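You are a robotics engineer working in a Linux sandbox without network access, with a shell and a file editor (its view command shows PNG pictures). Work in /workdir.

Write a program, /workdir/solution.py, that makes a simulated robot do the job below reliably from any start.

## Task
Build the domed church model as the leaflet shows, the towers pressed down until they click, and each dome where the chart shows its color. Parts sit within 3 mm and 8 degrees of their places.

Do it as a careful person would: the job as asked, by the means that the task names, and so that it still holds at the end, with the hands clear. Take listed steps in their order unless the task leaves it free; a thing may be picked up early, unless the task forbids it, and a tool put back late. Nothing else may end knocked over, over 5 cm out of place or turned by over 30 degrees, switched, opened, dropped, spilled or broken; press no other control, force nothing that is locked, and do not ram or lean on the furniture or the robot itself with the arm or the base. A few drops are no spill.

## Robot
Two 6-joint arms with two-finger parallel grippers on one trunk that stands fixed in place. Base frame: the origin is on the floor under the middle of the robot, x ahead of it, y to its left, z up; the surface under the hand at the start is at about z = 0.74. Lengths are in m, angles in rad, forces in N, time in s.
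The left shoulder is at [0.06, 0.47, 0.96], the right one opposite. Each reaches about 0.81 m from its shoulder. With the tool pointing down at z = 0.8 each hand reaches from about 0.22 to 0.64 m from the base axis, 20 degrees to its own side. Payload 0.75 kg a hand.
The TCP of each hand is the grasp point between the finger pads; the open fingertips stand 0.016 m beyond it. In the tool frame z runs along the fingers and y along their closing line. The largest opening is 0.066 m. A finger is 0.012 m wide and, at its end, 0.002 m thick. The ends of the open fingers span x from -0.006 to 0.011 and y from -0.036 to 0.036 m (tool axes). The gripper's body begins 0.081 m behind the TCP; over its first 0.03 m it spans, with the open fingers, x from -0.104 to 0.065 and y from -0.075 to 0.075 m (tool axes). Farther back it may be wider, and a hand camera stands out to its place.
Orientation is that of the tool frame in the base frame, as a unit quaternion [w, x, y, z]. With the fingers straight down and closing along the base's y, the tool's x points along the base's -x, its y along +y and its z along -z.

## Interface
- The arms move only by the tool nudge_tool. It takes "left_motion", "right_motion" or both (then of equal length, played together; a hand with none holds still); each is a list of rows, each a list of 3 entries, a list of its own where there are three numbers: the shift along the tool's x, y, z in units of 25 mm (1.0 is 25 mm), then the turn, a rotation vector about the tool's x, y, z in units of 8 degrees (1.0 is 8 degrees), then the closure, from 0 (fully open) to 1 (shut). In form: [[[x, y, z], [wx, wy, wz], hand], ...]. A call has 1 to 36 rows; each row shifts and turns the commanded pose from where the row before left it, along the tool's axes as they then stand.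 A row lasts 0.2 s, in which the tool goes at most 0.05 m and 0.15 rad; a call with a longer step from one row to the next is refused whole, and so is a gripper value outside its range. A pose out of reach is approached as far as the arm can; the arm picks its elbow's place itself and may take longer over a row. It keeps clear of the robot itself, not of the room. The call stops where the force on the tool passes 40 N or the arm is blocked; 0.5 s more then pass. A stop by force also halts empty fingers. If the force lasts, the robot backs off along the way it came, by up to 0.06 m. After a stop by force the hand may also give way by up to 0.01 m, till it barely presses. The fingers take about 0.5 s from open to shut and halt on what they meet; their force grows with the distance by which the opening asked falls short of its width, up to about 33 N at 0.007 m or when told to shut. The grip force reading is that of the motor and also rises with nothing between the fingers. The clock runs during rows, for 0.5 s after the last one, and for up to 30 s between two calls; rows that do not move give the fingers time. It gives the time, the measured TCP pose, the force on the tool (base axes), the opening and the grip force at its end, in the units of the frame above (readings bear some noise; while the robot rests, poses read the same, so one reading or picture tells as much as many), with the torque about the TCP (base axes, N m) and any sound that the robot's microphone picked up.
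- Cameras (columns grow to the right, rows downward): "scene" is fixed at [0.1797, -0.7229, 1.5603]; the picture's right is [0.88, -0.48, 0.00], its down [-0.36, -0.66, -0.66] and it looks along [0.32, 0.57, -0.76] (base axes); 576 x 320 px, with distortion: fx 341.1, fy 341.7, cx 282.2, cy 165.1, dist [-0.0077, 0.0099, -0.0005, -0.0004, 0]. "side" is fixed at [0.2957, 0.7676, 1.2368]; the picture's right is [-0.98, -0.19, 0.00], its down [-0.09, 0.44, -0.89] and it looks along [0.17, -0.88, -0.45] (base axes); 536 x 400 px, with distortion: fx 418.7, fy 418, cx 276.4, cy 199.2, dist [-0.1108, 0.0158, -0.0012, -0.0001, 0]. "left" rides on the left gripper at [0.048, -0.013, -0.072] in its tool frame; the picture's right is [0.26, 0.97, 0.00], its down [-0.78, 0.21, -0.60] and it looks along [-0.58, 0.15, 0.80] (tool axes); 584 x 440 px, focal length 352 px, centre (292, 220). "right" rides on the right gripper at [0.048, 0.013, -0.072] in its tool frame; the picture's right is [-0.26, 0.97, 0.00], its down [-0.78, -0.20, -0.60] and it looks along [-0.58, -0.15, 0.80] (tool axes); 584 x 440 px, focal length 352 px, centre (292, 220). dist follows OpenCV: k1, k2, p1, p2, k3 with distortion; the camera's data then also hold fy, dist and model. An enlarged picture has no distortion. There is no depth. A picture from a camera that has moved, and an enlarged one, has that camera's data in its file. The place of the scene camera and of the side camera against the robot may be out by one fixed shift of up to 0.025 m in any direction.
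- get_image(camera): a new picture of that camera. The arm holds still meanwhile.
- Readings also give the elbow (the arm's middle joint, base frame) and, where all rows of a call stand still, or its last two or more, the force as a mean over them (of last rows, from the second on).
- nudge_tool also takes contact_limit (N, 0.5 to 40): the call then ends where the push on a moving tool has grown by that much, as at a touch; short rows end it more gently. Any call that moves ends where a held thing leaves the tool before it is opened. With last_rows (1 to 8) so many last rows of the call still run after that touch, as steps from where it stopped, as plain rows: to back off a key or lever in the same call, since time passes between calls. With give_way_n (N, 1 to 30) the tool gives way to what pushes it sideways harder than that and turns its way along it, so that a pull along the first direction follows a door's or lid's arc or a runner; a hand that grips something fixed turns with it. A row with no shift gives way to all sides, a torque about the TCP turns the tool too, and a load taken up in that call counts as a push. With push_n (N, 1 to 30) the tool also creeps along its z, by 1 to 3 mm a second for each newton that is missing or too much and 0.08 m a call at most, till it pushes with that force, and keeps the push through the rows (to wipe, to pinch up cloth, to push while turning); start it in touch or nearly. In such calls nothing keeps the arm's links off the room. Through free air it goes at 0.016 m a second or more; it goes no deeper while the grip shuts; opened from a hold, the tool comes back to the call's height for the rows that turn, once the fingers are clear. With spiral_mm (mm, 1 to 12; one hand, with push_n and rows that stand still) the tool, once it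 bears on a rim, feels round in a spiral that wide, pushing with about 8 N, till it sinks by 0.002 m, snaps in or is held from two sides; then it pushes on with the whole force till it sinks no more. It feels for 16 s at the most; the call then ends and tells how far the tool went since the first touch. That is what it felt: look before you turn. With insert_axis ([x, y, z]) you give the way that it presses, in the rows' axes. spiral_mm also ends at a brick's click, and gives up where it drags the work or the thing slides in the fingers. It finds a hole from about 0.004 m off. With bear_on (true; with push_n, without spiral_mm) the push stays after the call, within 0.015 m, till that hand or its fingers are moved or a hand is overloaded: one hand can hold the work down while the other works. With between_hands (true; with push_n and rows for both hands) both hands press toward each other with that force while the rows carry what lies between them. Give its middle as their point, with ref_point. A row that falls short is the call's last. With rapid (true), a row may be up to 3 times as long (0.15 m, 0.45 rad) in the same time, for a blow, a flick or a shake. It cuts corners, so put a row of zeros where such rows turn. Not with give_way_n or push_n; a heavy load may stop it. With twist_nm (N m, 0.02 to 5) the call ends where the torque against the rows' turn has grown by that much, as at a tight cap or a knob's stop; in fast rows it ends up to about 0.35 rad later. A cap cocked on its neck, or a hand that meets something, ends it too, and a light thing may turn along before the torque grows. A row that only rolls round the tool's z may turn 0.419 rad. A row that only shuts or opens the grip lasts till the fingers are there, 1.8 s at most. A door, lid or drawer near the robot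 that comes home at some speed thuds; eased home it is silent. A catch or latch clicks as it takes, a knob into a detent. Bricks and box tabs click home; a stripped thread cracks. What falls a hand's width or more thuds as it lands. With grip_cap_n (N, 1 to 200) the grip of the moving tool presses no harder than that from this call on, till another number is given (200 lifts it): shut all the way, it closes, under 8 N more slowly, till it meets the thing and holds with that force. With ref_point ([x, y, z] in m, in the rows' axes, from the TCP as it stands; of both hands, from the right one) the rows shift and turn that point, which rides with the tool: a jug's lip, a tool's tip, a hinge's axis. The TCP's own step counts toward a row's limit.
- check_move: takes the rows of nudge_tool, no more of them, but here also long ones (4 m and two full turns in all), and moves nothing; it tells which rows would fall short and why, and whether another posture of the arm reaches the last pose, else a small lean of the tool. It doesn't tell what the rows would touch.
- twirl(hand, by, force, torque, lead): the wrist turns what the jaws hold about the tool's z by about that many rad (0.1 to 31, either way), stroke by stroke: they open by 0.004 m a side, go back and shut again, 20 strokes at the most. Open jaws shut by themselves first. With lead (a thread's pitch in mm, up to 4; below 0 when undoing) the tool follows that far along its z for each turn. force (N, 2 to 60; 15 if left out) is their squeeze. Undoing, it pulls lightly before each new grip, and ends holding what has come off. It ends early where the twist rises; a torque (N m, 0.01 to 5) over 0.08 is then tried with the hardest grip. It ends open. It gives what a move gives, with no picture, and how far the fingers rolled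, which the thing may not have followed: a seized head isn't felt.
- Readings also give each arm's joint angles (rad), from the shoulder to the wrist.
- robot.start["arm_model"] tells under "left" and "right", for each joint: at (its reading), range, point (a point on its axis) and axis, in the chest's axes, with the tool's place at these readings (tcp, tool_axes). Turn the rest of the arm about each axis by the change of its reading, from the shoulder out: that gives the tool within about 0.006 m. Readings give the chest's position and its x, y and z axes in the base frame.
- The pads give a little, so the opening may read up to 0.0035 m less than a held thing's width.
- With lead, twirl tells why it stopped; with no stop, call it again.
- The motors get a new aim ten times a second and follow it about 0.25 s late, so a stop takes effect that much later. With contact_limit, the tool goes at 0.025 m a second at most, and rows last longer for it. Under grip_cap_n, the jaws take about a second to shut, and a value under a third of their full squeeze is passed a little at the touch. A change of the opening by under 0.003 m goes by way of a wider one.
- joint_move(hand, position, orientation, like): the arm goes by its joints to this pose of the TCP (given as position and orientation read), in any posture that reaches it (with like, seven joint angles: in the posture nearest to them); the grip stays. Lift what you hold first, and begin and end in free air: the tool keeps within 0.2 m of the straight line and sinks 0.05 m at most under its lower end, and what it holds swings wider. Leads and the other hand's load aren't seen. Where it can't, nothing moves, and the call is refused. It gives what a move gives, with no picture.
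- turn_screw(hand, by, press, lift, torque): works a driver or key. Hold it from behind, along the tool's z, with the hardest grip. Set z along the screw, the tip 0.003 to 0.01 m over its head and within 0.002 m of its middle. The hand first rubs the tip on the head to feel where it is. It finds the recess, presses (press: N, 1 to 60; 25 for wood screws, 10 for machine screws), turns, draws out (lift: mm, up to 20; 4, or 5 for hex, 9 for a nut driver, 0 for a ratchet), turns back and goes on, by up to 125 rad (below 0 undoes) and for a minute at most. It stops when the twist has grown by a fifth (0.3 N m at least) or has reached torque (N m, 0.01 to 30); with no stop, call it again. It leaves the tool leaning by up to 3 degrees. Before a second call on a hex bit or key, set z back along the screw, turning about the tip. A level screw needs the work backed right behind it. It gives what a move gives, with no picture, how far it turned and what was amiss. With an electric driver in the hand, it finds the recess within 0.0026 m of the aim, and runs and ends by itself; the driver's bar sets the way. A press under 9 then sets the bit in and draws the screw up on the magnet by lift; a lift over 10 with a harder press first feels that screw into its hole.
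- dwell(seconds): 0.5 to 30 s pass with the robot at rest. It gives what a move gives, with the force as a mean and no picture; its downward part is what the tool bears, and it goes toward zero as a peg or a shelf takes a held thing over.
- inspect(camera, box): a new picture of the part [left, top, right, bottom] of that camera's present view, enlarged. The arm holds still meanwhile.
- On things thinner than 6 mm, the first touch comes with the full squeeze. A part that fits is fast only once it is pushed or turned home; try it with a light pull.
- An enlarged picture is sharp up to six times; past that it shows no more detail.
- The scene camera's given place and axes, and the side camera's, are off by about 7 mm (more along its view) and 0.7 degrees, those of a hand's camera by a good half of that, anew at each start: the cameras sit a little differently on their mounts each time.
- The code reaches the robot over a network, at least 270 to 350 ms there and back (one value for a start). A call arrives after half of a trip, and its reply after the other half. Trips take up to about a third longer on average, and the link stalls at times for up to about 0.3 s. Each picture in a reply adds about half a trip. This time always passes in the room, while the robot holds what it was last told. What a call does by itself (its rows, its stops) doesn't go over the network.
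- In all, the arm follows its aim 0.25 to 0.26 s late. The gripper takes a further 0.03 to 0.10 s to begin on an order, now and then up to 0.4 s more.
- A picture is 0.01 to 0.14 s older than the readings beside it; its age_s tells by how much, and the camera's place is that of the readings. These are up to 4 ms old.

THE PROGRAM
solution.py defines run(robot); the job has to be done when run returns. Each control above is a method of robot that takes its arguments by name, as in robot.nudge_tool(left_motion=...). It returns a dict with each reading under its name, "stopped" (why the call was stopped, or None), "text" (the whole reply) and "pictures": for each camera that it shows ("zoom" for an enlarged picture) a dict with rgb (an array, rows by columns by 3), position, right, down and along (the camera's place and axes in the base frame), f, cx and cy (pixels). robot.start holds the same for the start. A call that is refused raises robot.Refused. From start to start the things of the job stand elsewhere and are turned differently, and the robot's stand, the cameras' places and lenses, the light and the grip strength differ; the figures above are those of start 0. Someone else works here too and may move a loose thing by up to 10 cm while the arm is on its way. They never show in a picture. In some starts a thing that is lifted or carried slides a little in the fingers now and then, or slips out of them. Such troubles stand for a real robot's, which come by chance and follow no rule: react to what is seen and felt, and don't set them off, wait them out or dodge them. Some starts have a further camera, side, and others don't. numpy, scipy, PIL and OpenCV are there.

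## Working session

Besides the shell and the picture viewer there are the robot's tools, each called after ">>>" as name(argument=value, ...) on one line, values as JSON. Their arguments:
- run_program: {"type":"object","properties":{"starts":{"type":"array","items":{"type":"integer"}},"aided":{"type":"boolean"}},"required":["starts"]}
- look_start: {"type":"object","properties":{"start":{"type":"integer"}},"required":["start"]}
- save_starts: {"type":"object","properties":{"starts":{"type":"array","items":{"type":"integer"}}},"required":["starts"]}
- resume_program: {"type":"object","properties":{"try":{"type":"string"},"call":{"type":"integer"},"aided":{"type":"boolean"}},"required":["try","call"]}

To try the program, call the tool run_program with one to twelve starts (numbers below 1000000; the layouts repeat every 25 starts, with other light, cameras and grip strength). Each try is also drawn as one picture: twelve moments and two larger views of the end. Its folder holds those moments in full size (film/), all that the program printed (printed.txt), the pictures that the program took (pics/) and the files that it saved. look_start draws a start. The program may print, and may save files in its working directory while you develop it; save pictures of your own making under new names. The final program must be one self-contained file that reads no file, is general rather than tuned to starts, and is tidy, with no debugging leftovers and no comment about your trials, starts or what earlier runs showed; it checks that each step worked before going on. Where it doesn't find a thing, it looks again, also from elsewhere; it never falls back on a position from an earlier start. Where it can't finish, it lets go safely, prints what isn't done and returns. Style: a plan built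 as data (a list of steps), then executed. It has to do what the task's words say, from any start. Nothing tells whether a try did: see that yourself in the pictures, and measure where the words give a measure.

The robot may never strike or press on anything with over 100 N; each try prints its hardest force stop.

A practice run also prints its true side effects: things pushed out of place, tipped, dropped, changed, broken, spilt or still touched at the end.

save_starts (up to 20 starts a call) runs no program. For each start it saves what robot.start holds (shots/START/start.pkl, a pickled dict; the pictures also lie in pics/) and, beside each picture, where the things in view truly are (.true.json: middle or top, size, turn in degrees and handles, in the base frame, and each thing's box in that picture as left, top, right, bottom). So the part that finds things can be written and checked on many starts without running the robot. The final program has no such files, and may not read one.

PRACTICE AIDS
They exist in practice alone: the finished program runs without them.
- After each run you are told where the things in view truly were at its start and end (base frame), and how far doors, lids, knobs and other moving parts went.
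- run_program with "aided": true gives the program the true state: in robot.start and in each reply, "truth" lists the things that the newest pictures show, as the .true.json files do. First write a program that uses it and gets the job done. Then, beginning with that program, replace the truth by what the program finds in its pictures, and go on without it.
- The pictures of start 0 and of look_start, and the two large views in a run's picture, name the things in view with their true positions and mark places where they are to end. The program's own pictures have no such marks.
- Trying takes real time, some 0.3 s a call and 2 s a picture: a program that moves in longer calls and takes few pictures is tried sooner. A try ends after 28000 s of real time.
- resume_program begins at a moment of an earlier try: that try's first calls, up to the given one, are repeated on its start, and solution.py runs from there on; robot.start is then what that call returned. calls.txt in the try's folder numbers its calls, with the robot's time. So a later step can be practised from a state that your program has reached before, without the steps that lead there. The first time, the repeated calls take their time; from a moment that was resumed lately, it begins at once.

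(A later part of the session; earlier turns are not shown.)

```bash
cd /workdir; ls; ls src dev runs; wc -l src/*.py dev/*.py; cat src/00_head.py src/10_solids.py src/20_shapes.py
```

```text
dev
pics
runs
shots
solution.py
src
start0
dev:
base0.py
base_p.pkl
build.sh
cal_009_start0.pkl
cal_009_start5.pkl
cals.pkl
dome_p.pkl
finger_p.pkl
lib.py
mont.py
partobs.py
plot.py
shapes.py
t_g.py
t_h.py
t_h2.py
t_h3.py
t_k.py
t_reach.py
t_shapes.py
t_shapes2.py
tower_p.pkl
x1.py
x2.py
x3.py
x4.py
x5.py
x6.py
x7.py
xarm.py

runs:
003_start0
004_start0
005_start0
006_start15
007_start0
008_start0
009_start0
009_start5
010_start0
011_start0
012_start0
012_start18
012_start5
013_start0
014_start0
015_start0
016_start0
017_start5

src:
00_head.py
10_solids.py
20_shapes.py
30_vision.py
40_kinematics.py
50_arm.py
   93 src/00_head.py
   93 src/10_solids.py
   99 src/20_shapes.py
  198 src/30_vision.py
  156 src/40_kinematics.py
  149 src/50_arm.py
   67 dev/base0.py
   76 dev/lib.py
   15 dev/mont.py
   30 dev/partobs.py
   17 dev/plot.py
   68 dev/shapes.py
   13 dev/t_g.py
   13 dev/t_h.py
    6 dev/t_h2.py
    8 dev/t_h3.py
    7 dev/t_k.py
   24 dev/t_reach.py
   17 dev/t_shapes.py
   22 dev/t_shapes2.py
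   34 dev/x1.py
   11 dev/x2.py
   25 dev/x3.py
   20 dev/x4.py
   11 dev/x5.py
   18 dev/x6.py
   23 dev/x7.py
  108 dev/xarm.py
 1421 total
"""Builds the domed church model with two arms, guided by the hand cameras.

The parts are found and measured by drawing their known shapes into the camera's
view and moving the drawing until its edges lie on those of the picture.
"""
import itertools
from collections import namedtuple

import cv2
import numpy as np
from scipy.linalg import block_diag
from scipy.spatial import ConvexHull
from scipy.spatial.transform import Rotation

cv2.setNumThreads(1)

MM = 0.001
DEG = np.pi / 180
UP = np.array([0.0, 0.0, 1.0])
TABLE_Z = 0.74

# Colours, relative to the table's
CREAM, DARK, BLACK = np.array([[1.27, 1.31, 1.35], [0.26, 0.26, 0.28], [0.2, 0.2, 0.22]])
RED, GREEN, GREY = np.array([[1.0, 0.4, 0.36], [0.43, 0.72, 0.68], [0.82, 0.88, 1.0]])
ORANGE, GOLD = np.array([[1.2, 0.68, 0.38], [1.0, 0.8, 0.3]])


# ---------------------------------------------------------------------------
# Poses (4 x 4 matrices)
# ---------------------------------------------------------------------------

def rot(vector):
    return cv2.Rodrigues(np.array(vector, float))[0]


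def rot_vector(matrix):
    return Rotation.from_matrix(matrix[:3, :3]).as_rotvec()


def pose(position=(0, 0, 0), rotation=None):
    result = np.eye(4)
    result[:3, 3] = position
    if rotation is not None:
        result[:3, :3] = rotation
    return result


def upright(position, yaw=0.0):
    return pose(position, rot(UP * yaw))


def inverse(frame):
    return pose(-frame[:3, :3].T @ frame[:3, 3], frame[:3, :3].T)


def carry(frame, points):
    return np.asarray(points) @ frame[:3, :3].T + frame[:3, 3]


def shifted(frame, offset):
    return pose(frame[:3, 3] + offset, frame[:3, :3])


def nudged(frame, twist):
    """The frame shifted by twist[:3] and turned about its origin by twist[3:]."""
    return pose(frame[:3, 3] + twist[:3], rot(twist[3:]) @ frame[:3, :3])


def twist_between(start, end):
    return np.r_[end[:3, 3] - start[:3, 3], rot_vector(end[:3, :3] @ start[:3, :3].T)]


def yaw_of(frame):
    return np.arctan2(frame[1, 0], frame[0, 0])


def tilt_of(frame):
    return np.arccos(np.clip(frame[2, 2], -1, 1))


def wrap(angle, period=2 * np.pi):
    return (angle + period / 2) % period - period / 2


def unit(vector):
    return vector / max(np.linalg.norm(vector), 1e-12)


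def spread(shift, turn):
    """Covariance of a twist from the standard deviations of its shift and turn."""
    return np.diag(np.r_[np.broadcast_to(shift, 3), np.broadcast_to(turn, 3)] ** 2.0)


# ---------------------------------------------------------------------------
# Solids that can be drawn by casting rays (sizes in mm)
# ---------------------------------------------------------------------------

class Block:
    """A convex solid: the hull of its corners."""

    def __init__(self, corners, paint):
        self.corners = np.array(corners, float)
        self.paint = paint
        planes = np.unique(ConvexHull(self.corners).equations.round(5), axis=0)
        self.normals, self.offsets = planes[:, :3].astype(np.float32), planes[:, 3]

    def hit(self, origin, rays):
        slope = self.normals @ rays.T.astype(np.float32)
        slope[slope == 0] = 1e-9
        reach = -(self.normals @ origin + self.offsets).astype(np.float32)[:, None] / slope
        entering = np.where(slope < 0, reach, -np.inf)
        depth = entering.max(0)
        met = np.flatnonzero((depth > 0) & (depth < np.where(slope > 0, reach, np.inf).min(0)))
        return met, depth[met], self.normals[entering[:, met].argmax(0)]


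class Turned:
    """A solid turned about an upright axis, from its outline of (z, radius) points."""

    def __init__(self, outline, paint, at=(0, 0)):
        z, radius = np.array(outline, float).T
        z, radius = np.r_[z[0] - 0.02, z, z[-1] + 0.02], np.r_[0, radius, 0]
        self.low, self.high = z[:-1, None], z[1:, None]
        self.slope = (np.diff(radius) / np.diff(z))[:, None]
        self.waist = radius[:-1, None] - self.slope * self.low
        self.at, self.paint = np.r_[at, 0.0], paint
        self.corners = self.at + np.vstack([ring(radius.max(), z[0]), ring(radius.max(), z[-1])])

    def hit(self, origin, rays):
        x, y, z = origin - self.at
        level = rays[:, 0] ** 2 + rays[:, 1] ** 2
        radius, growth = self.waist + self.slope * z, self.slope * rays[:, 2]
        a = level - growth ** 2
        b = x * rays[:, 0] + y * rays[:, 1] - radius * growth
        square = b * b - a * (x * x + y * y - radius ** 2)
        reach = (-b - np.sqrt(np.abs(square))) / np.where(a == 0, 1e-12, a)
        height = z + reach * rays[:, 2]
        reach[(square < 0) | (height < self.low) | (height > self.high) | (reach < 0)] = np.inf
        depth = reach.min(0)
        met = np.flatnonzero(np.isfinite(depth))
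        outward = np.array([x, y]) + depth[met, None] * rays[met, :2]
        outward /= np.linalg.norm(outward, axis=1, keepdims=True) + 1e-9
        normals = np.c_[outward, -self.slope[reach[:, met].argmin(0), 0]]
        return met, depth[met], normals / np.linalg.norm(normals, axis=1, keepdims=True)


def ring(apothem, z):
    """The corners of an octagon whose flats face along the axes."""
    angle = (np.arange(8) + 0.5) * np.pi / 4
    radius = apothem / np.cos(np.pi / 8)
    return np.c_[radius * np.cos(angle), radius * np.sin(angle), np.full(8, z)]


def octagon(levels, paint):
    return Block(np.vstack([ring(apothem, z) for z, apothem in levels]), paint)


def box(xs, ys, zs, paint):
    return Block(list(itertools.product(xs, ys, zs)), paint)


def peg(radius, foot, top, at=(0, 0)):
    return Turned([(foot, radius), (top - 0.9, radius), (top, radius - 0.8)], CREAM, at)


def across_flat(points):
    """How far points lie sideways from the middle of their eighth of the circle."""
    angle = wrap(np.arctan2(points[:, 1], points[:, 0]), np.pi / 4)
    return np.hypot(points[:, 0], points[:, 1]) * np.sin(angle)


def wall(ground, trim, half_width, frame, windows, bands=(), across=across_flat):
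    """A paint with framed, arched windows (sill, top) and bands (foot, top) of trim."""
    def paint(points):
        side, z = np.abs(across(points)), points[:, 2]
        colour = np.tile(ground, (len(points), 1))
        for foot, top in bands:
            colour[(z > foot) & (z < top)] = trim
        for sill, top in windows:
            outside = np.hypot(side, np.maximum(z - top + half_width, 0)) - half_width
            colour[(outside < frame) & (z > sill - frame * 0.6)] = trim
            colour[(outside < 0) & (z > sill)] = DARK
        return colour
    return paint


# ---------------------------------------------------------------------------
# The kit (sizes in mm; colours relative to the table's)
# ---------------------------------------------------------------------------

DECK_MIDDLE, DECK_TOP, PLAZA_TOP, PEG_PITCH = np.array([17.5, 8.5]), 34.0, 14.0, 70.0
TREE_SPOT = np.array([-104.5, -91.5])


def base_solids():
    """The base; its steps face -y."""
    x, y = DECK_MIDDLE

    def across(points):
        off = points[:, :2] - DECK_MIDDLE
        return wrap(np.where(np.abs(off[:, 0]) > np.abs(off[:, 1]), off[:, 1], off[:, 0]) + 7.92, 15.83)

    solids = [box((-127.5, 127.5), (-116.5, 116.5), (0, PLAZA_TOP), GREY),
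              box((x - 94.6, x + 94.6), (y - 94.6, y + 94.6), (PLAZA_TOP, 31.1),
                  wall(RED * 0.7, CREAM * 0.7, 2.9, 1.2, [(18, 28)], across=across)),
              box((x - 97, x + 97), (y - 97, y + 97), (31.1, DECK_TOP), GREEN),
              peg(3.25, PLAZA_TOP, PLAZA_TOP + 12, TREE_SPOT)]
    for step in range(4):
        solids.append(box((x - 26, x + 26), (y - 121.6 + 6.75 * step, y - 94.6),
                          (PLAZA_TOP, PLAZA_TOP + 4.3 * (step + 1)), CREAM * 0.95))
    for spot in itertools.product((-1, 0, 1), repeat=2):
        radius = (8.75, 6.25, 4.25)[np.abs(spot).sum()]
        solids.append(peg(radius, DECK_TOP, DECK_TOP + 12, DECK_MIDDLE + PEG_PITCH * np.array(spot)))
    return solids


def tower_solids(apothem, eaves, roof, peg_radius, paint, trim):
    solids = [octagon([(0, apothem), (eaves - 2.5, apothem)], paint),
              octagon([(eaves - 2.5, apothem + 0.8), (eaves, apothem + 0.8)], trim),
              octagon([(eaves, apothem), (roof, apothem * 0.73)], GREEN),
              peg(peg_radius, roof, roof + 9)]
    gable = np.array([(apothem - np.sin(t) - depth, 0.37 * apothem * np.cos(t), eaves + 6.2 * np.sin(t))
                      for t in np.linspace(0, np.pi, 5) for depth in (0, 2)])
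    return solids + [Block(gable @ rot(UP * side * np.pi / 4).T, trim) for side in range(8)]


def dome_solids(radius, height, drum, colour):
    shares = np.array([(0, 0.67), (0.08, 0.84), (0.18, 0.96), (0.3, 1), (0.42, 0.96), (0.54, 0.8),
                       (0.66, 0.56), (0.8, 0.28), (1, 0.04)])
    bulb = shares * (height - 23, radius) + (13.3, 0)
    finial = np.array([(-10, 0.9), (-8.7, 2.1), (-7.5, 2.45), (-6.3, 2.1), (-5, 1.1), (0, 0.5)])
    windows = wall(CREAM * 0.85, RED * 0.8, 0.145 * drum, 0.9, [(3.8, 10.2)], [(1.8, 2.8)])
    return [Turned([(0, drum), (13.3, drum)], windows), Turned(bulb, np.array(colour)),
            Turned(finial + (height, 0), GOLD)]


def spire_solids():
    def tent(points):
        rib = np.abs(across_flat(points)) > np.hypot(*points[:, :2].T) * np.sin(np.pi / 8) - 0.55
        return np.where(rib[:, None], CREAM * 0.95, RED * 0.9)

    return [octagon([(0, 14.3), (15.4, 14.3)], wall(CREAM * 0.9, RED, 2.6, 1.1, [(3.1, 10.5)], [(0.6, 1.7)])),
            octagon([(15.4, 14.3), (55.5, 7.2)], tent), octagon([(55.5, 7.9), (57.5, 7.9)], CREAM),
            peg(3.25, 57.5, 67)]


def tree_solids():
    crown = [(9, 8), (12, 13.5), (16, 15.6), (21, 16.5), (27, 16.3), (33, 14.4), (38, 11), (42, 6.5), (44, 2)]
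    return [Turned([(0, 11.6), (3, 11.6), (4, 6.3), (9, 6.3)], np.array([0.36, 0.29, 0.27])),
            Turned(crown, np.array([0.33, 0.52, 0.42]))]


def finger_solids(opening):
    """Both fingers in the tool's axes."""
    tip = [(x, y, 17.5) for x in (-2.1, 8.0) for y in (0.26, 1.9)]
    root = [(x, y, -60) for x in (-29.6, 23.7) for y in (7.9, 35.8)]
    corners = np.array(tip + root) + (0, opening / 2 / MM, 0)
    return [Block(corners * (1, side, 1), BLACK) for side in (-1, 1)]


# seat: where the next part rests; grip: height and width at which the fingers hold it
Kind = namedtuple("Kind", "solids radius height seat grip_height grip_width sided")

BASE = base_solids()
KINDS = {
    "short tower": Kind(tower_solids(14.3, 38, 46, 3.4, wall(CREAM * 0.95, RED, 2.2, 1.3, [(8, 27)], [(2.7, 4)]), RED),
                        16.3, 55, 46, 26, 28.6, True),
    "tall tower": Kind(tower_solids(17.1, 58.5, 67.5, 4.9, wall(RED, CREAM * 0.95, 2.7, 1.4, [(9, 24), (35.5, 50.5)],
                                                              [(3, 4.6), (31, 32.6)]), CREAM * 0.95),
                       19.4, 76.5, 67.5, 44, 34.2, True),
    "central tower": Kind(tower_solids(20.3, 76, 85, 6.6, wall(ORANGE, CREAM * 0.95, 3.1, 1.6, [(8, 20), (31, 43), (54, 66)],
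                                                             [(2.8, 4.8), (25.2, 27.2), (47.6, 49.6)]), CREAM * 0.95),
                          22.8, 94, 85, 62, 40.6, True),
    "tent spire": Kind(spire_solids(), 15.5, 67, 57.5, 10, 28.6, True),
    "tree": Kind(tree_solids(), 16.5, 44, None, 23, 32, False),
    "gold dome": Kind(dome_solids(11.4, 46, 7.4, GOLD), 11.5, 46, None, 20, 23, False),
}
for name, colour in (("pink", (1.25, 0.85, 1.05)), ("purple", (0.7, 0.5, 0.95)),
                     ("teal", (0.35, 0.85, 0.92)), ("yellow", (1.3, 1.1, 0.4))):
    KINDS[name + " dome"] = Kind(dome_solids(14.3, 52, 9.5, colour), 14.5, 52, None, 22, 29, False)
for name, colour in (("orange", (1.0, 0.68, 0.36)), ("blue", (0.5, 0.65, 1.1)),
                     ("green", (0.6, 0.82, 0.4)), ("red", (1.1, 0.6, 0.58))):
    KINDS[name + " dome"] = Kind(dome_solids(18.1, 60, 12, colour), 18, 60, None, 24, 36, False)
```

```bash
cd /workdir; cat src/30_vision.py src/40_kinematics.py
```

```text
# ---------------------------------------------------------------------------
# Drawing things into a camera's view, and fitting them to its picture
# ---------------------------------------------------------------------------

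Drawing = namedtuple("Drawing", "colour owner depth")
Edges = namedtuple("Edges", "points normals profiles owner")
Fit = namedtuple("Fit", "frame covariance score seen")

CHANNELS = np.array([[0.22, 0.26, 0.12], [0.7, -0.7, 0], [0.3, 0.3, -0.6]], np.float32)
PROFILE = 3


class Lens:
    """A pinhole camera; pixel centres have whole coordinates."""

    def __init__(self, f, cx, cy, width, height):
        self.f, self.centre, self.size = f, np.array([cx, cy]), np.array([width, height])

    def project(self, points):
        points = np.asarray(points)
        return points[..., :2] / np.maximum(points[..., 2:], 1e-4) * self.f + self.centre

    def rays(self, pixels):
        flat = (np.asarray(pixels, float) - self.centre) / self.f
        return np.concatenate([flat, np.ones(flat.shape[:-1] + (1,))], -1)

    def window(self, points, margin=0):
        """The part of the picture (low and high corner) that holds these points."""
        if points[:, 2].max() < 0.01:
            return np.zeros(2, int), np.zeros(2, int)
        pixels = self.project(points)
        low = np.clip(np.floor(pixels.min(0)) - margin, 0, self.size)
        high = np.clip(np.ceil(pixels.max(0)) + 1 + margin, 0, self.size)
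        return low.astype(int), high.astype(int)

    def cropped(self, low, high):
        return Lens(self.f, *(self.centre - low), *(high - low))

    def reduced(self, factor):
        return Lens(self.f / factor, *((self.centre + 0.5) / factor - 0.5), *(self.size // factor))


def draw(lens, things, up):
    """Draws (solids, frame) pairs, placed in the camera's axes, in front of the table."""
    width, height = lens.size
    colour = np.ones((height, width, 3), np.float32)
    owner = np.full((height, width), -1)
    depth = np.full((height, width), np.inf)
    all_rays = lens.rays(np.stack(np.meshgrid(np.arange(width), np.arange(height)), -1))
    for index, (solids, frame) in enumerate(things):
        origin, light = inverse(frame)[:3, 3] / MM, up @ frame[:3, :3]
        for solid in solids:
            low, high = lens.window(carry(frame, solid.corners * MM))
            if (high <= low).any():
                continue
            rays = all_rays[low[1]:high[1], low[0]:high[0]].reshape(-1, 3) @ frame[:3, :3]
            met, reach, normals = solid.hit(origin, rays)
            rows, columns = np.divmod(met, high[0] - low[0])
            nearer = reach * MM < depth[rows + low[1], columns + low[0]]
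            pixels = rows[nearer] + low[1], columns[nearer] + low[0]
            paint = solid.paint
            if callable(paint):
                paint = paint(origin + reach[nearer, None] * rays[met[nearer]])
            colour[pixels] = paint * (0.7 + 0.3 * normals[nearer] @ light)[:, None]
            owner[pixels], depth[pixels] = index, reach[nearer] * MM
    return Drawing(colour, owner, depth)


def features(colour, blur):
    return cv2.GaussianBlur(colour, (0, 0), blur) @ CHANNELS.T


def profiles(image, pixels, normals, reach):
    """The image's slope along lines across edges, `reach` pixels to either side."""
    steps = np.arange(-reach - 1, reach + 2)[None, :, None]
    where = (pixels[:, None] + steps * normals[:, None]).astype(np.float32)
    values = cv2.remap(image, where, None, cv2.INTER_LINEAR, borderMode=cv2.BORDER_REPLICATE)
    return values[:, 2:] - values[:, :-2]


def find_edges(lens, drawing, wanted, most=900):
    """Points on the drawn edges that belong to the wanted things."""
    image = features(drawing.colour, 1.0)
    dx, dy = (cv2.Scharr(image, -1, *order) / 32 for order in ((1, 0), (0, 1)))
    xx, xy, yy = (cv2.GaussianBlur((a * b).sum(2), (0, 0), 0.8)
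                  for a, b in ((dx, dx), (dx, dy), (dy, dy)))
    strength = np.sqrt((dx * dx + dy * dy).sum(2))
    straight = np.hypot(xx - yy, 2 * xy) > 0.7 * (xx + yy)
    rows, columns = np.nonzero((strength > 0.022) & straight)
    angle = 0.5 * np.arctan2(2 * xy[rows, columns], (xx - yy)[rows, columns])
    normals, pixels = np.c_[np.cos(angle), np.sin(angle)], np.c_[columns, rows]
    keep = ((pixels >= 3) & (pixels < lens.size - 3)).all(1)
    normals, pixels = normals[keep], pixels[keep]

    def beside(values, step):
        x, y = np.rint(pixels + step * normals).astype(int).T
        return values[y, x]

    depths = np.array([beside(drawing.depth, step) for step in (0, -1.4, 1.4)])
    owners = np.array([beside(drawing.owner, step) for step in (0, -1.4, 1.4)])
    front = np.where(depths[0] < depths.min(0) * 1.03, 0, depths.argmin(0)), np.arange(len(pixels))
    ridge = beside(strength, 0) >= np.maximum(beside(strength, -1), beside(strength, 1))
    keep = np.flatnonzero(ridge & np.isin(owners[front], wanted))
    if len(keep) > most:
        keep = np.random.default_rng(0).choice(keep, most, replace=False)
    if len(keep) < 8:
        return None
    points = lens.rays(pixels[keep]) * depths[front][keep, None]
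    shapes = profiles(image, pixels[keep], normals[keep], PROFILE)
    return Edges(points, normals[keep], shapes, owners[front][keep])


def match_edges(lens, image, edges, reach):
    """For each edge, the three likeliest shifts across it, with their likeness."""
    pixels = lens.project(edges.points)
    seen = profiles(image, pixels, edges.normals, PROFILE + reach + 1)
    seen = np.lib.stride_tricks.sliding_window_view(seen, 2 * PROFILE + 1, axis=1)
    product = np.einsum("nkcs,nsc->nk", seen, edges.profiles)
    own, other = (edges.profiles ** 2).sum((1, 2))[:, None], (seen ** 2).sum((2, 3))
    likeness = product / np.sqrt(own * (other + 0.08 * own))
    before, middle, after = likeness[:, :-2], likeness[:, 1:-1], likeness[:, 2:]
    peaks = np.where((middle >= before) & (middle > after), middle, 0)
    best = np.argsort(-peaks, axis=1)[:, :3]
    before, middle, after = (np.take_along_axis(product[:, k:], best, 1) for k in range(3))
    fraction = np.clip(0.5 * (after - before) / np.maximum(2 * middle - before - after, 1e-6), -1, 1)
    return best - reach + fraction, np.take_along_axis(peaks, best, 1)


def edge_jacobian(lens, edges, pivot):
    """How far each edge moves across itself under a twist about the pivot."""
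    points, normals = edges.points, edges.normals
    pull = np.c_[normals, -(normals * points[:, :2]).sum(1) / points[:, 2]] * lens.f / points[:, 2:]
    return np.c_[pull, np.cross(points - pivot, pull)]


def settle_edges(jacobian, shifts, likeness, noise, information, expected, reach):
    """The twist that lays most edges on a match, by ever narrower weighting."""
    twist, trust = np.zeros(len(expected)), np.clip((likeness - 0.45) / 0.45, 0, 1) ** 2
    for width in np.r_[np.geomspace(reach * 0.7, 0.9, 7), 0.9, 0.9]:
        closeness = trust * np.exp(-0.5 * ((shifts - (jacobian @ twist)[:, None]) / width) ** 2)
        share = closeness / (closeness.sum(1, keepdims=True) + 0.3)
        weight = jacobian.T / noise ** 2
        total = (weight * share.sum(1)) @ jacobian + information
        twist = np.linalg.solve(total, weight @ (share * shifts).sum(1) + information @ expected)
    return twist, total, closeness.max(1)


class View:
    """A picture, coloured so that the table is white, with the camera's supposed pose."""

    def __init__(self, colour, lens, frame, foreground=()):
        self.colour, self.lens, self.frame = colour, lens, frame
        self.foreground = list(foreground)
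        self.levels = {}

    def level(self, factor):
        if factor not in self.levels:
            lens = self.lens.reduced(factor)
            width, height = lens.size * factor
            small = cv2.resize(self.colour[:height, :width], tuple(lens.size),
                               interpolation=cv2.INTER_AREA)
            self.levels[factor] = lens, features(small, 0.8)
        return self.levels[factor]

    def sketch(self, factor, movers, others, margin):
        """Draws the things (in the camera's axes) around the movers; gives lens, corner, drawing."""
        lens = self.level(factor)[0]
        corners = np.vstack([carry(frame, solid.corners * MM)
                             for solids, frame in movers for solid in solids])
        low, high = lens.window(corners, margin)
        if (high - low < 2 * margin).any():
            return None
        lens = lens.cropped(low, high)
        return lens, low, draw(lens, movers + others + self.foreground, self.frame[2, :3])

    def fit(self, group, frame, covariance, others=(), levels=(4, 2, 1), reach=6, start=None):
        """Fits the pose of a rigid group of things; all is in the camera's axes."""
        prior, information = frame, np.linalg.inv(covariance)
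        frame = prior if start is None else start
        result = Fit(frame, covariance, 0.0, 0)
        for factor in levels:
            movers = [(solids, frame @ place) for solids, place in group]
            sketch = self.sketch(factor, movers, list(others), 8)
            edges = sketch and find_edges(sketch[0], sketch[2], range(len(group)))
            if not edges:
                continue
            lens, image = self.level(factor)
            shifts, likeness = match_edges(lens, image, edges, reach)
            noise = np.hypot(0.4, 0.2 * MM * lens.f / edges.points[:, 2])
            twist, total, matched = settle_edges(
                edge_jacobian(lens, edges, frame[:3, 3]), shifts, likeness,
                noise * np.sqrt(max(1, len(noise) / 60)), information,
                twist_between(frame, prior), reach)
            frame = nudged(frame, twist)
            result = Fit(frame, np.linalg.inv(total), matched.mean(), len(matched))
        return result


# ---------------------------------------------------------------------------
# The arms' geometry, and what the pictures tell about their hidden errors
# ---------------------------------------------------------------------------

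HANDS = ("left", "right")
SIDE = {"left": 1, "right": -1}
SHOULDER = {hand: np.array([0.06, 0.47 * SIDE[hand], 0.96]) for hand in HANDS}
UPPER_ARM = np.array([0.05955, 0.0, 0.3])
FOREARM, WRIST_TO_TCP = 0.3, 0.1997
JOINT_AXES = np.array([[0, 0, 1], [0, 1, 0], [0, 1, 0], [0, 0, 1], [0, 1, 0], [0, 0, 1]], float)
JOINT_LOW = np.array([-3.0, -1.7, 0.42, -2.9, 0.12, -2.95])
JOINT_HIGH = np.array([3.0, 1.16, 2.85, 2.9, 2.1, 2.95])
FINGERS_DOWN = np.diag([-1.0, 1.0, -1.0])


def forward(hand, joints):
    """The tool's pose, and each joint's axis and a point on it."""
    rotation, point, axes, points = np.eye(3), SHOULDER[hand], [], []
    links = (None, UPPER_ARM, UP * FOREARM, None, None, UP * WRIST_TO_TCP)
    for axis, angle, link in zip(JOINT_AXES, joints, links):
        axes.append(rotation @ axis)
        points.append(point)
        rotation = rotation @ rot(axis * angle)
        if link is not None:
            point = point + rotation @ link
    return pose(point, rotation), np.array(axes), np.array(points)


def joints_for(hand, tool):
    """The joint angles (elbow up) that give this tool pose, or None beyond the arm's length."""
    wrist = tool[:3, 3] - tool[:3, 2] * WRIST_TO_TCP - SHOULDER[hand]
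    upper, crook = np.linalg.norm(UPPER_ARM), np.arctan2(UPPER_ARM[0], UPPER_ARM[2])
    cosine = (wrist @ wrist - upper ** 2 - FOREARM ** 2) / (2 * upper * FOREARM)
    if abs(cosine) > 1:
        return None
    bend, waist = np.arccos(cosine), np.arctan2(wrist[1], wrist[0])
    rise = (np.arctan2(np.hypot(*wrist[:2]), wrist[2])
            - np.arctan2(FOREARM * np.sin(bend), upper + FOREARM * cosine))
    rest = (rot(UP * waist) @ rot([0, rise + bend, 0])).T @ tool[:3, :3]
    return np.array([waist, rise - crook, bend + crook, np.arctan2(rest[1, 2], rest[0, 2]),
                     np.arccos(np.clip(rest[2, 2], -1, 1)), np.arctan2(rest[2, 1], -rest[2, 0])])


def reachable(hand, tool):
    joints = joints_for(hand, tool)
    return joints is not None and (joints > JOINT_LOW).all() and (joints < JOINT_HIGH).all()


def read_joints(reply, hand):
    signs = np.array([-SIDE[hand], 1, 1, -SIDE[hand], 1, -SIDE[hand]])
    return np.delete(reply[hand + "_joint angles"], 2) * signs


def read_tool(reply, hand):
    w, x, y, z = reply[hand + "_orientation"]
    return pose(reply[hand + "_position"], Rotation.from_quat([x, y, z, w]).as_matrix())


def read_camera(picture):
    axes = np.array([picture["right"], picture["down"], picture["along"]]).T
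    return pose(picture["position"], Rotation.from_matrix(axes).as_matrix())


def lever(offset):
    """Takes a twist about one point to the same twist about a point `offset` away."""
    result = np.eye(6)
    result[:3, 3:] = np.cross(offset, np.eye(3))
    return result


def turned_axes(rotation):
    return np.kron(np.eye(2), rotation)


Sighting = namedtuple("Sighting", "hand joints fit stand")


class Calibration:
    """Each arm's joint offsets, camera mount and footing, fitted to sightings of things.

    The things stand upright on the table; their poses (stands) are fitted along.
    """

    def __init__(self, start):
        self.given_mount = {hand: inverse(read_tool(start, hand)) @ read_camera(start["pictures"][hand])
                            for hand in HANDS}
        self.mount, self.jaw_mount = dict(self.given_mount), dict(self.given_mount)
        self.mount_prior = {hand: (self.mount[hand], spread(5 * MM, 0.5 * DEG)) for hand in HANDS}
        self.offsets = {hand: np.zeros(6) for hand in HANDS}
        self.footing = {hand: pose(SHOULDER[hand]) for hand in HANDS}
        self.sightings, self.stands = [], []
        self.covariance = None

    def root(self, hand):
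        return self.footing[hand] @ pose(-SHOULDER[hand])

    def true_tool(self, hand, joints):
        return self.root(hand) @ forward(hand, joints + self.offsets[hand])[0]

    def jacobian(self, hand, joints):
        """The tool's twist for each joint's turn."""
        tool, axes, points = forward(hand, joints + self.offsets[hand])
        return np.c_[np.cross(axes, tool[:3, 3] - points), axes].T

    def joints_for(self, hand, tool):
        """The joint readings at which the tool truly has this pose, or None."""
        joints = joints_for(hand, inverse(self.root(hand)) @ tool)
        return None if joints is None else joints - self.offsets[hand]

    def linearised(self, sighting):
        """A sighting's misfit, and how the unknowns change it."""
        hand, stand = sighting.hand, self.stands[sighting.stand]
        tool = self.true_tool(hand, sighting.joints)
        camera, spot = tool @ self.mount[hand], stand[:3, 3]
        _, axes, points = forward(hand, sighting.joints + self.offsets[hand])
        rows = np.zeros((6, 6 + len(self.stands), 6))
        first = 3 * HANDS.index(hand)
        rows[:, first] = -np.c_[np.cross(axes, spot - points), axes].T
        rows[:, first + 1] = -lever(spot - camera[:3, 3]) @ turned_axes(tool[:3, :3])
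        rows[:, first + 2] = -lever(spot - SHOULDER[hand])
        rows[:, 6 + sighting.stand] = np.eye(6)
        misfit = twist_between(inverse(camera) @ stand, sighting.fit.frame)
        return misfit, turned_axes(camera[:3, :3].T) @ rows.reshape(6, -1)

    def priors(self):
        """(covariance, pull) for each block of six unknowns."""
        for hand in HANDS:
            mount, covariance = self.mount_prior[hand]
            yield np.diag([0.025, 0.012, 0.012, 0.04, 0.04, 0.03]) ** 2, -self.offsets[hand]
            yield covariance, twist_between(self.mount[hand], mount)
            yield (spread(2 * MM, [0.004, 0.004, 0.0001]),
                   twist_between(self.footing[hand], pose(SHOULDER[hand])))
        for stand in self.stands:
            level = upright(np.r_[stand[:2, 3], TABLE_Z], yaw_of(stand))
            yield spread([1, 1, 0.2 * MM], [0.0005, 0.0005, 1]), twist_between(stand, level)

    def solve(self, rounds=3):
        for _ in range(rounds):
            blocks = [(np.linalg.inv(covariance), pull) for covariance, pull in self.priors()]
            total = block_diag(*[information for information, _ in blocks])
            pull = np.concatenate([information @ pull for information, pull in blocks])
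            for sighting in self.sightings:
                misfit, rows = self.linearised(sighting)
                weight = np.linalg.inv(sighting.fit.covariance + spread(0.3 * MM, 0.08 * DEG))
                weight /= np.sqrt(1 + misfit @ weight @ misfit / 12)
                total += rows.T @ weight @ rows
                pull += rows.T @ weight @ misfit
            self.covariance = np.linalg.inv(total)
            steps = (self.covariance @ pull).reshape(-1, 6)
            for hand, (offsets, mount, footing) in zip(HANDS, steps[:6].reshape(2, 3, 6)):
                self.offsets[hand] = self.offsets[hand] + offsets
                self.mount[hand] = nudged(self.mount[hand], mount)
                self.footing[hand] = nudged(self.footing[hand], footing)
            self.stands = [nudged(stand, step) for stand, step in zip(self.stands, steps[6:])]
```

```bash
cd /workdir; cat src/50_arm.py dev/x7.py dev/lib.py dev/build.sh
```

```text
# ---------------------------------------------------------------------------
# Moving an arm and looking through its camera
# ---------------------------------------------------------------------------

FULL_OPENING = 0.066
SLACK = np.array([2.0, 14.0, 7.0, 4.0, 5.0, 3.0]) * 0.001  # half of each joint's dead band (rad)


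class Trouble(Exception):
    """A step has not gone as planned."""


def pointing(heading, lean):
    """The fingers down, then leaning towards the heading; the camera is on the near side."""
    return rot(UP * heading) @ rot([0, -lean, 0]) @ FINGERS_DOWN


def azimuth(hand, point):
    return np.arctan2(*(point - SHOULDER[hand])[1::-1])


def eased(joints, step):
    """Points along a chain of joint vectors, at most `step` apart, slow at both ends."""
    joints = np.array(joints)
    gaps = np.abs(np.diff(joints, axis=0)) * (1, 1, 0.7, 0.4, 0.5, 0.3)
    along = np.r_[0, np.cumsum(np.linalg.norm(gaps, axis=1))]
    count = int(1.5 * along[-1] / step) + 1
    share = np.arange(1, count + 1) / count
    return np.array([np.interp(along[-1] * share ** 2 * (3 - 2 * share), along, angles)
                     for angles in joints.T]).T


def table_colour(rgb, lens, frame, expected):
    """The commonest light tint where the table should be, near the expected one if given."""
    pixels = np.stack(np.meshgrid(*(np.arange(0, size, 4) for size in lens.size)), -1)
    rays = lens.rays(pixels) @ frame[:3, :3].T
    spots = frame[:3, 3] + rays * (TABLE_Z - frame[2, 3]) / np.minimum(rays[..., 2:], -1e-3)
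    colours = rgb[::4, ::4][(np.abs(spots[..., :2] - (0.48, -0.05)) < (0.2, 0.6)).all(-1)] + 1.0
    colours = colours[colours[:, 1] > 85]
    if len(colours) < 600:
        return expected
    tints = np.log(colours[:, ::2] / colours[:, 1:2])
    tint = np.median(tints, 0) if expected is None else np.log(expected[::2] / expected[1])
    for width in (0.06, 0.04, 0.03):
        alike = np.abs(tints - tint).max(1) < width
        if alike.sum() < 300:
            return expected
        tint = np.median(tints[alike], 0)
    return np.median(colours[alike], 0)


class Arm:
    """One arm. Poses are those of the jaws in the room, as far as the calibration knows."""

    def __init__(self, robot, hand, calibration):
        self.robot, self.hand, self.calibration = robot, hand, calibration
        self.reply, self.closure, self.heard = robot.start, 0.0, ""
        self.white = None
        self.take_aim_from_reading()

    def take_aim_from_reading(self):
        self.aim = read_tool(self.reply, self.hand)
        self.lead = np.array([0, 0.7, 0, 0, 0, 0]) * SLACK

    def joints(self):
        return joints_for(self.hand, read_tool(self.reply, self.hand))

    def tool(self):
        return self.calibration.true_tool(self.hand, self.joints())

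    def opening(self):
        return self.reply[self.hand + "_width"]

    def joints_for(self, tool):
        joints = self.calibration.joints_for(self.hand, tool)
        if joints is None:
            raise Trouble("a pose is out of the arm's reach")
        return joints

    def rows_to(self, aim):
        twist = twist_between(self.aim, aim)
        count = int(max(np.linalg.norm(twist[:3]) / 0.048, np.linalg.norm(twist[3:]) / 0.145)) + 1
        for _ in range(count):
            shift, turn = twist.reshape(2, 3) @ self.aim[:3, :3] / count
            yield [(shift / 0.025).tolist(), (turn / (8 * DEG)).tolist(), self.closure]
            self.aim = nudged(self.aim, twist / count)

    def play(self, rows, rest, **options):
        rows = rows + [[[0, 0, 0], [0, 0, 0], self.closure]] * rest
        for first in range(0, len(rows), 36):
            self.reply = self.robot.nudge_tool(**{self.hand + "_motion": rows[first:first + 36]}, **options)
            self.heard += str(self.reply.get("heard", ""))
            if self.reply["stopped"]:
                self.take_aim_from_reading()
                raise Trouble(self.reply["stopped"])

    def turn_joints(self, steps, rest=1):
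        """Turns the joints by these steps, leading each by its dead band."""
        rows, aim = [], joints_for(self.hand, self.aim)
        for step in steps:
            lead = np.clip(self.lead + 4 * step, -SLACK, SLACK)
            aim = np.clip(aim + step + lead - self.lead, JOINT_LOW - 0.06, JOINT_HIGH + 0.03)
            self.lead = lead
            rows += self.rows_to(forward(self.hand, aim)[0])
        self.play(rows, rest)

    def follow(self, path, step=0.07):
        """Goes through a chain of joint vectors."""
        here = self.joints()
        self.turn_joints(np.diff([here, *eased([here, *path], step)], axis=0), rest=2)

    def slide(self, target, step=0.02):
        """Goes straight to the pose."""
        here = self.tool()
        twist = twist_between(here, target)
        count = int(np.linalg.norm(twist[:3]) / 0.01) + 1
        self.follow([self.joints_for(nudged(here, twist * (k + 1) / count)) for k in range(count)], step)

    def creep(self, target):
        """A short step up or down, which also takes out most of the error sideways."""
        here = self.tool()
        level = shifted(target, UP * (here[2, 3] - target[2, 3]))
        jacobian = self.calibration.jacobian(self.hand, self.joints())
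        weight = jacobian.T / np.array([0.3 * MM, 0.3 * MM, 0.6 * MM, 0.5 * DEG, 0.5 * DEG, 0.7 * DEG]) ** 2
        damping = np.diag(np.array([0.03, 0.008, 0.008, 0.015, 0.02, 0.03]) ** -2.0)
        fix = np.linalg.solve(weight @ jacobian + damping, weight @ twist_between(here, level))
        count = int(abs(here[2, 3] - target[2, 3]) / 0.002) + 2
        self.turn_joints([(self.joints_for(target) - self.joints_for(level) + 0.8 * fix) / count] * count)

    def set_opening(self, opening, rest=4):
        self.closure = float(np.clip(1 - opening / FULL_OPENING, 0, 1))
        self.play([], rest)

    def view_of(self, picture):
        height, width = picture["rgb"].shape[:2]
        lens = Lens(picture["f"], picture["cx"] - 0.5, picture["cy"] - 0.5, width, height)
        mount = self.calibration.mount[self.hand]
        self.white = table_colour(picture["rgb"], lens, self.tool() @ mount, self.white)
        if self.white is None:
            raise Trouble("the table is not in view")
        fingers = finger_solids(self.opening()), inverse(self.calibration.jaw_mount[self.hand])
        view = View((picture["rgb"] / self.white).astype(np.float32), lens, self.tool() @ mount, [fingers])
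        view.hand, view.joints = self.hand, self.joints()
        return view

    def look(self):
        return self.view_of(self.robot.get_image(camera=self.hand)["pictures"][self.hand])


import pickle,time
np.set_printoptions(precision=1,suppress=True,linewidth=220)
SURVEY=[(0.30,0.52,0,-15),(0.52,0.50,0,-12),(0.55,0.42,-110,0),(0.42,0.40,-60,0),(0.48,0.24,0,-5),(0.40,0.18,70,0),(0.30,0.28,0,-15),(0.30,0.05,0,-10)]
BASEV=[(0,0,0.40),(35,10,0.40),(-35,10,0.40),(0,25,0.42),(-70,0,0.36),(70,0,0.36),(20,-10,0.3),(-20,-10,0.3),(0,10,0.27),(0,35,0.40),(-110,0,0.34),(110,0,0.34)]
def run(robot):
    c=Calibration(robot.start); A={h:Arm(robot,h,c) for h in HANDS}; log=[]
    b=[t for t in robot.start['truth'] if 'base' in t['name']][0]; B=np.r_[b['centre'][:2],0.774]
    def shot(a,T,tag):
        a.follow([a.joints_for(T)]); r=robot.get_image(camera=a.hand); P=r['pictures'][a.hand]
        log.append((tag,a.hand,{k:v for k,v in a.reply.items() if k not in('text','truth','pictures')},{**P,'rgb':cv2.imencode('.png',P['rgb'])[1]},twist_between(T,a.tool())))
    park={h:pose([0.30,0.52*SIDE[h],1.05],pointing(0,-15*DEG)) for h in HANDS}
    A['right'].follow([A['right'].joints_for(park['right'])])
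    for h,a in A.items():
        for x,y,hd,lean in SURVEY:
            T=pose([x,y*SIDE[h],1.05],pointing(hd*DEG*SIDE[h],lean*DEG))
            if reachable(h,T): shot(a,T,'survey')
            else: log.append(('skip',h,x,y))
        for hd,lean,dist in sorted(BASEV):
            R=pointing(azimuth(h,B)+hd*DEG,lean*DEG); M=c.mount[h]
            T=pose(B-R@(M[:3,3]+M[:3,:3]@unit(np.array([0,-0.15,1]))*dist),R); T[2,3]=max(T[2,3],0.9)
            if reachable(h,T) and T[0,3]<0.58 and T[0,3]>0.2 and joints_for(h,T)[2]>0.5: shot(a,T,'base %d %d'%(hd,lean))
        a.follow([a.joints_for(park[h])])
    pickle.dump(log,open('log.pkl','wb'))
import sys,os,pickle,time,glob,json
sys.path.insert(0,'/workdir/dev')
for f in ['src/00_head.py','src/10_solids.py','src/30_vision.py','src/40_kinematics.py','dev/shapes.py']:
    exec(compile(open('/workdir/'+f).read(),f,'exec'))
np.set_printoptions(precision=3,suppress=True,linewidth=200)
from mont import mont
def cam_frame(P): 
    R=np.array([P['right'],P['down'],P['along']]).T; u,s,vt=np.linalg.svd(R)
    return pose(P['position'],u@vt)
def tool_frame(r,h):
    q=r[h+'_orientation']; return pose(r[h+'_position'],Rotation.from_quat([q[1],q[2],q[3],q[0]]).as_matrix())
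def table_colour(rgb,ref=None):
    a=rgb[::3,::3].reshape(-1,3).astype(float)+1
    l=np.log(a); c=np.c_[l[:,0]-l[:,1],l[:,2]-l[:,1]]
    m=(a[:,1]>90)
    c0=np.median(c[m],0) if ref is None else np.log(ref[[0,2]]/ref[1])
    for w in (0.06,0.04,0.03):
        k=m&(np.abs(c-c0).max(1)<w)
        if k.sum()<30: return ref
        c0=np.median(c[k],0)
    return np.median(a[k],0)
def make_view(P,white,half=0.5):
    h,w=P['rgb'].shape[:2]
    return View((P['rgb']/white).astype(np.float32),Lens(P['f'],P['cx']-half,P['cy']-half,w,h),cam_frame(P))
def show(view,things,crop=True,size=(584,440),gain=(182,160,131)):
    "picture with drawn edges, and the drawing"
    lens=view.lens
    if crop:
        lo,hi=lens.window(np.vstack([carry(things[0][1],s.corners*MM) for s in things[0][0]]),10)
        c=(lo+hi)/2; k=min(size[0]/(hi-lo)[0],size[1]/(hi-lo)[1])
    else: c=lens.size/2; k=size[0]/lens.size[0]
    M=np.array([[k,0,size[0]/2-k*c[0]],[0,k,size[1]/2-k*c[1]]])
    im=cv2.warpAffine(view.colour,M,size,flags=cv2.INTER_CUBIC)
    L=Lens(lens.f*k,*(M@np.r_[lens.centre,1]),*size)
    d=draw(L,list(things)+view.foreground,view.frame[2,:3])
    u=lambda a:np.clip(a*gain,0,255).astype(np.uint8)[:,:,::-1].copy()
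    a,b=u(im),u(d.colour)
    e=cv2.Canny(b,40,80)>0
    o=a.copy(); o[e]=(255,255,0)
    return a,o,b
def draw_ss(lens,things,up,ss=2):
    L=Lens(lens.f*ss,*((lens.centre+0.5)*ss-0.5),*(lens.size*ss))
    return cv2.resize(draw(L,things,up).colour,tuple(lens.size),interpolation=cv2.INTER_AREA)
def shape_fit(shape,p,free,obs,iters=3,step=0.35,factor=1,reach=4,sig=3.0,verbose=True):
    """obs: list of dict(view, frame, prior, cov, others); refines p in place"""
    for it in range(iters):
        H=np.eye(len(free))/sig**2; g=np.zeros(len(free)); sc=[]
        for o in obs:
            q={**p,**o.get('p',{})}; WID[0]=o.get('w',33.); S=shape(q)
            SS=[(shape({**q,k:p[k]+step}),shape({**q,k:p[k]-step})) for k in free]
            v=o['view']; oth=o.get('others',[]); fac=o.get('factor',factor)
            f=v.fit([(S,np.eye(4))],o.get('prior',o['frame']),o['cov'],oth,levels=(2*fac,fac),start=o['frame'],reach=4); o['frame']=f.frame; sc.append(f.score); o['score']=f.score
            lens,low,d=v.sketch(fac,[(S,f.frame)],oth,8); e=find_edges(lens,d,[0],most=2500)
            L,image=v.level(fac); sh,lk=match_edges(L,image,e,reach)
            px=lens.project(e.points); J=[]
            for a,b in SS:
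                da=features(draw_ss(lens,[(a,f.frame)]+oth+v.foreground,v.frame[2,:3])-draw_ss(lens,[(b,f.frame)]+oth+v.foreground,v.frame[2,:3]),1.0)
                wh=(px[:,None]+np.arange(-PROFILE,PROFILE+1)[None,:,None]*e.normals[:,None]).astype(np.float32)
                val=cv2.remap(da,wh,None,cv2.INTER_LINEAR)
                J.append(-(val*e.profiles/2).sum((1,2))/((e.profiles/2)**2).sum((1,2))/(2*step))
            J=np.array(J).T; Jp=edge_jacobian(L,e,f.frame[:3,3])
            w=np.clip((lk-0.45)/0.45,0,1)**2*np.exp(-0.5*(sh/(2.0 if it<iters-1 else 1.2))**2); w=w/(w.sum(1,keepdims=True)+0.3)/20
            A=np.c_[Jp,J]; Ht=(A.T*w.sum(1))@A; gt=A.T@(w*sh).sum(1)
            I=np.linalg.inv(o['cov']); Ht[:6,:6]+=I; gt[:6]+=I@twist_between(f.frame,o.get('prior',f.frame))
            K=Ht[6:,:6]@np.linalg.inv(Ht[:6,:6]); H+=Ht[6:,6:]-K@Ht[:6,6:]; g+=gt[6:]-K@gt[:6]
        d=np.linalg.solve(H,g); sd=np.sqrt(np.diag(np.linalg.inv(H)))
        for k,x in zip(free,d): p[k]+=x
        if verbose: print('score',np.mean(sc).round(3),'max step',np.abs(d).max().round(2))
    if verbose: print(' '.join(f'{k}={p[k]:.2f}({s:.2f})' for k,s in zip(free,sd)))

def get_cal(run):
    B,out=pickle.load(open(f'dev/cal_{run}.pkl','rb')); st=pickle.load(open(f'shots/{run.split("start")[1]}/start.pkl','rb'))
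    c=Calibration(st); c.stands=[B]
    c.sightings=[Sighting(o['h'],read_joints(o['r'],o['h']),o['cam']@inverse(c.given_mount[o['h']]),Fit(*o['fit']),0) for o in out]
    c.solve(8); return c
def true_cam(c,h,r,P): return c.true_tool(h,read_joints(r,h),read_camera(P)@inverse(c.given_mount[h]))@c.mount[h]
#!/bin/bash
# usage: dev/build.sh extra files...
cd /workdir; cat src/*.py "$@" > solution.py; python -c "import ast;ast.parse(open('solution.py').read())"
```

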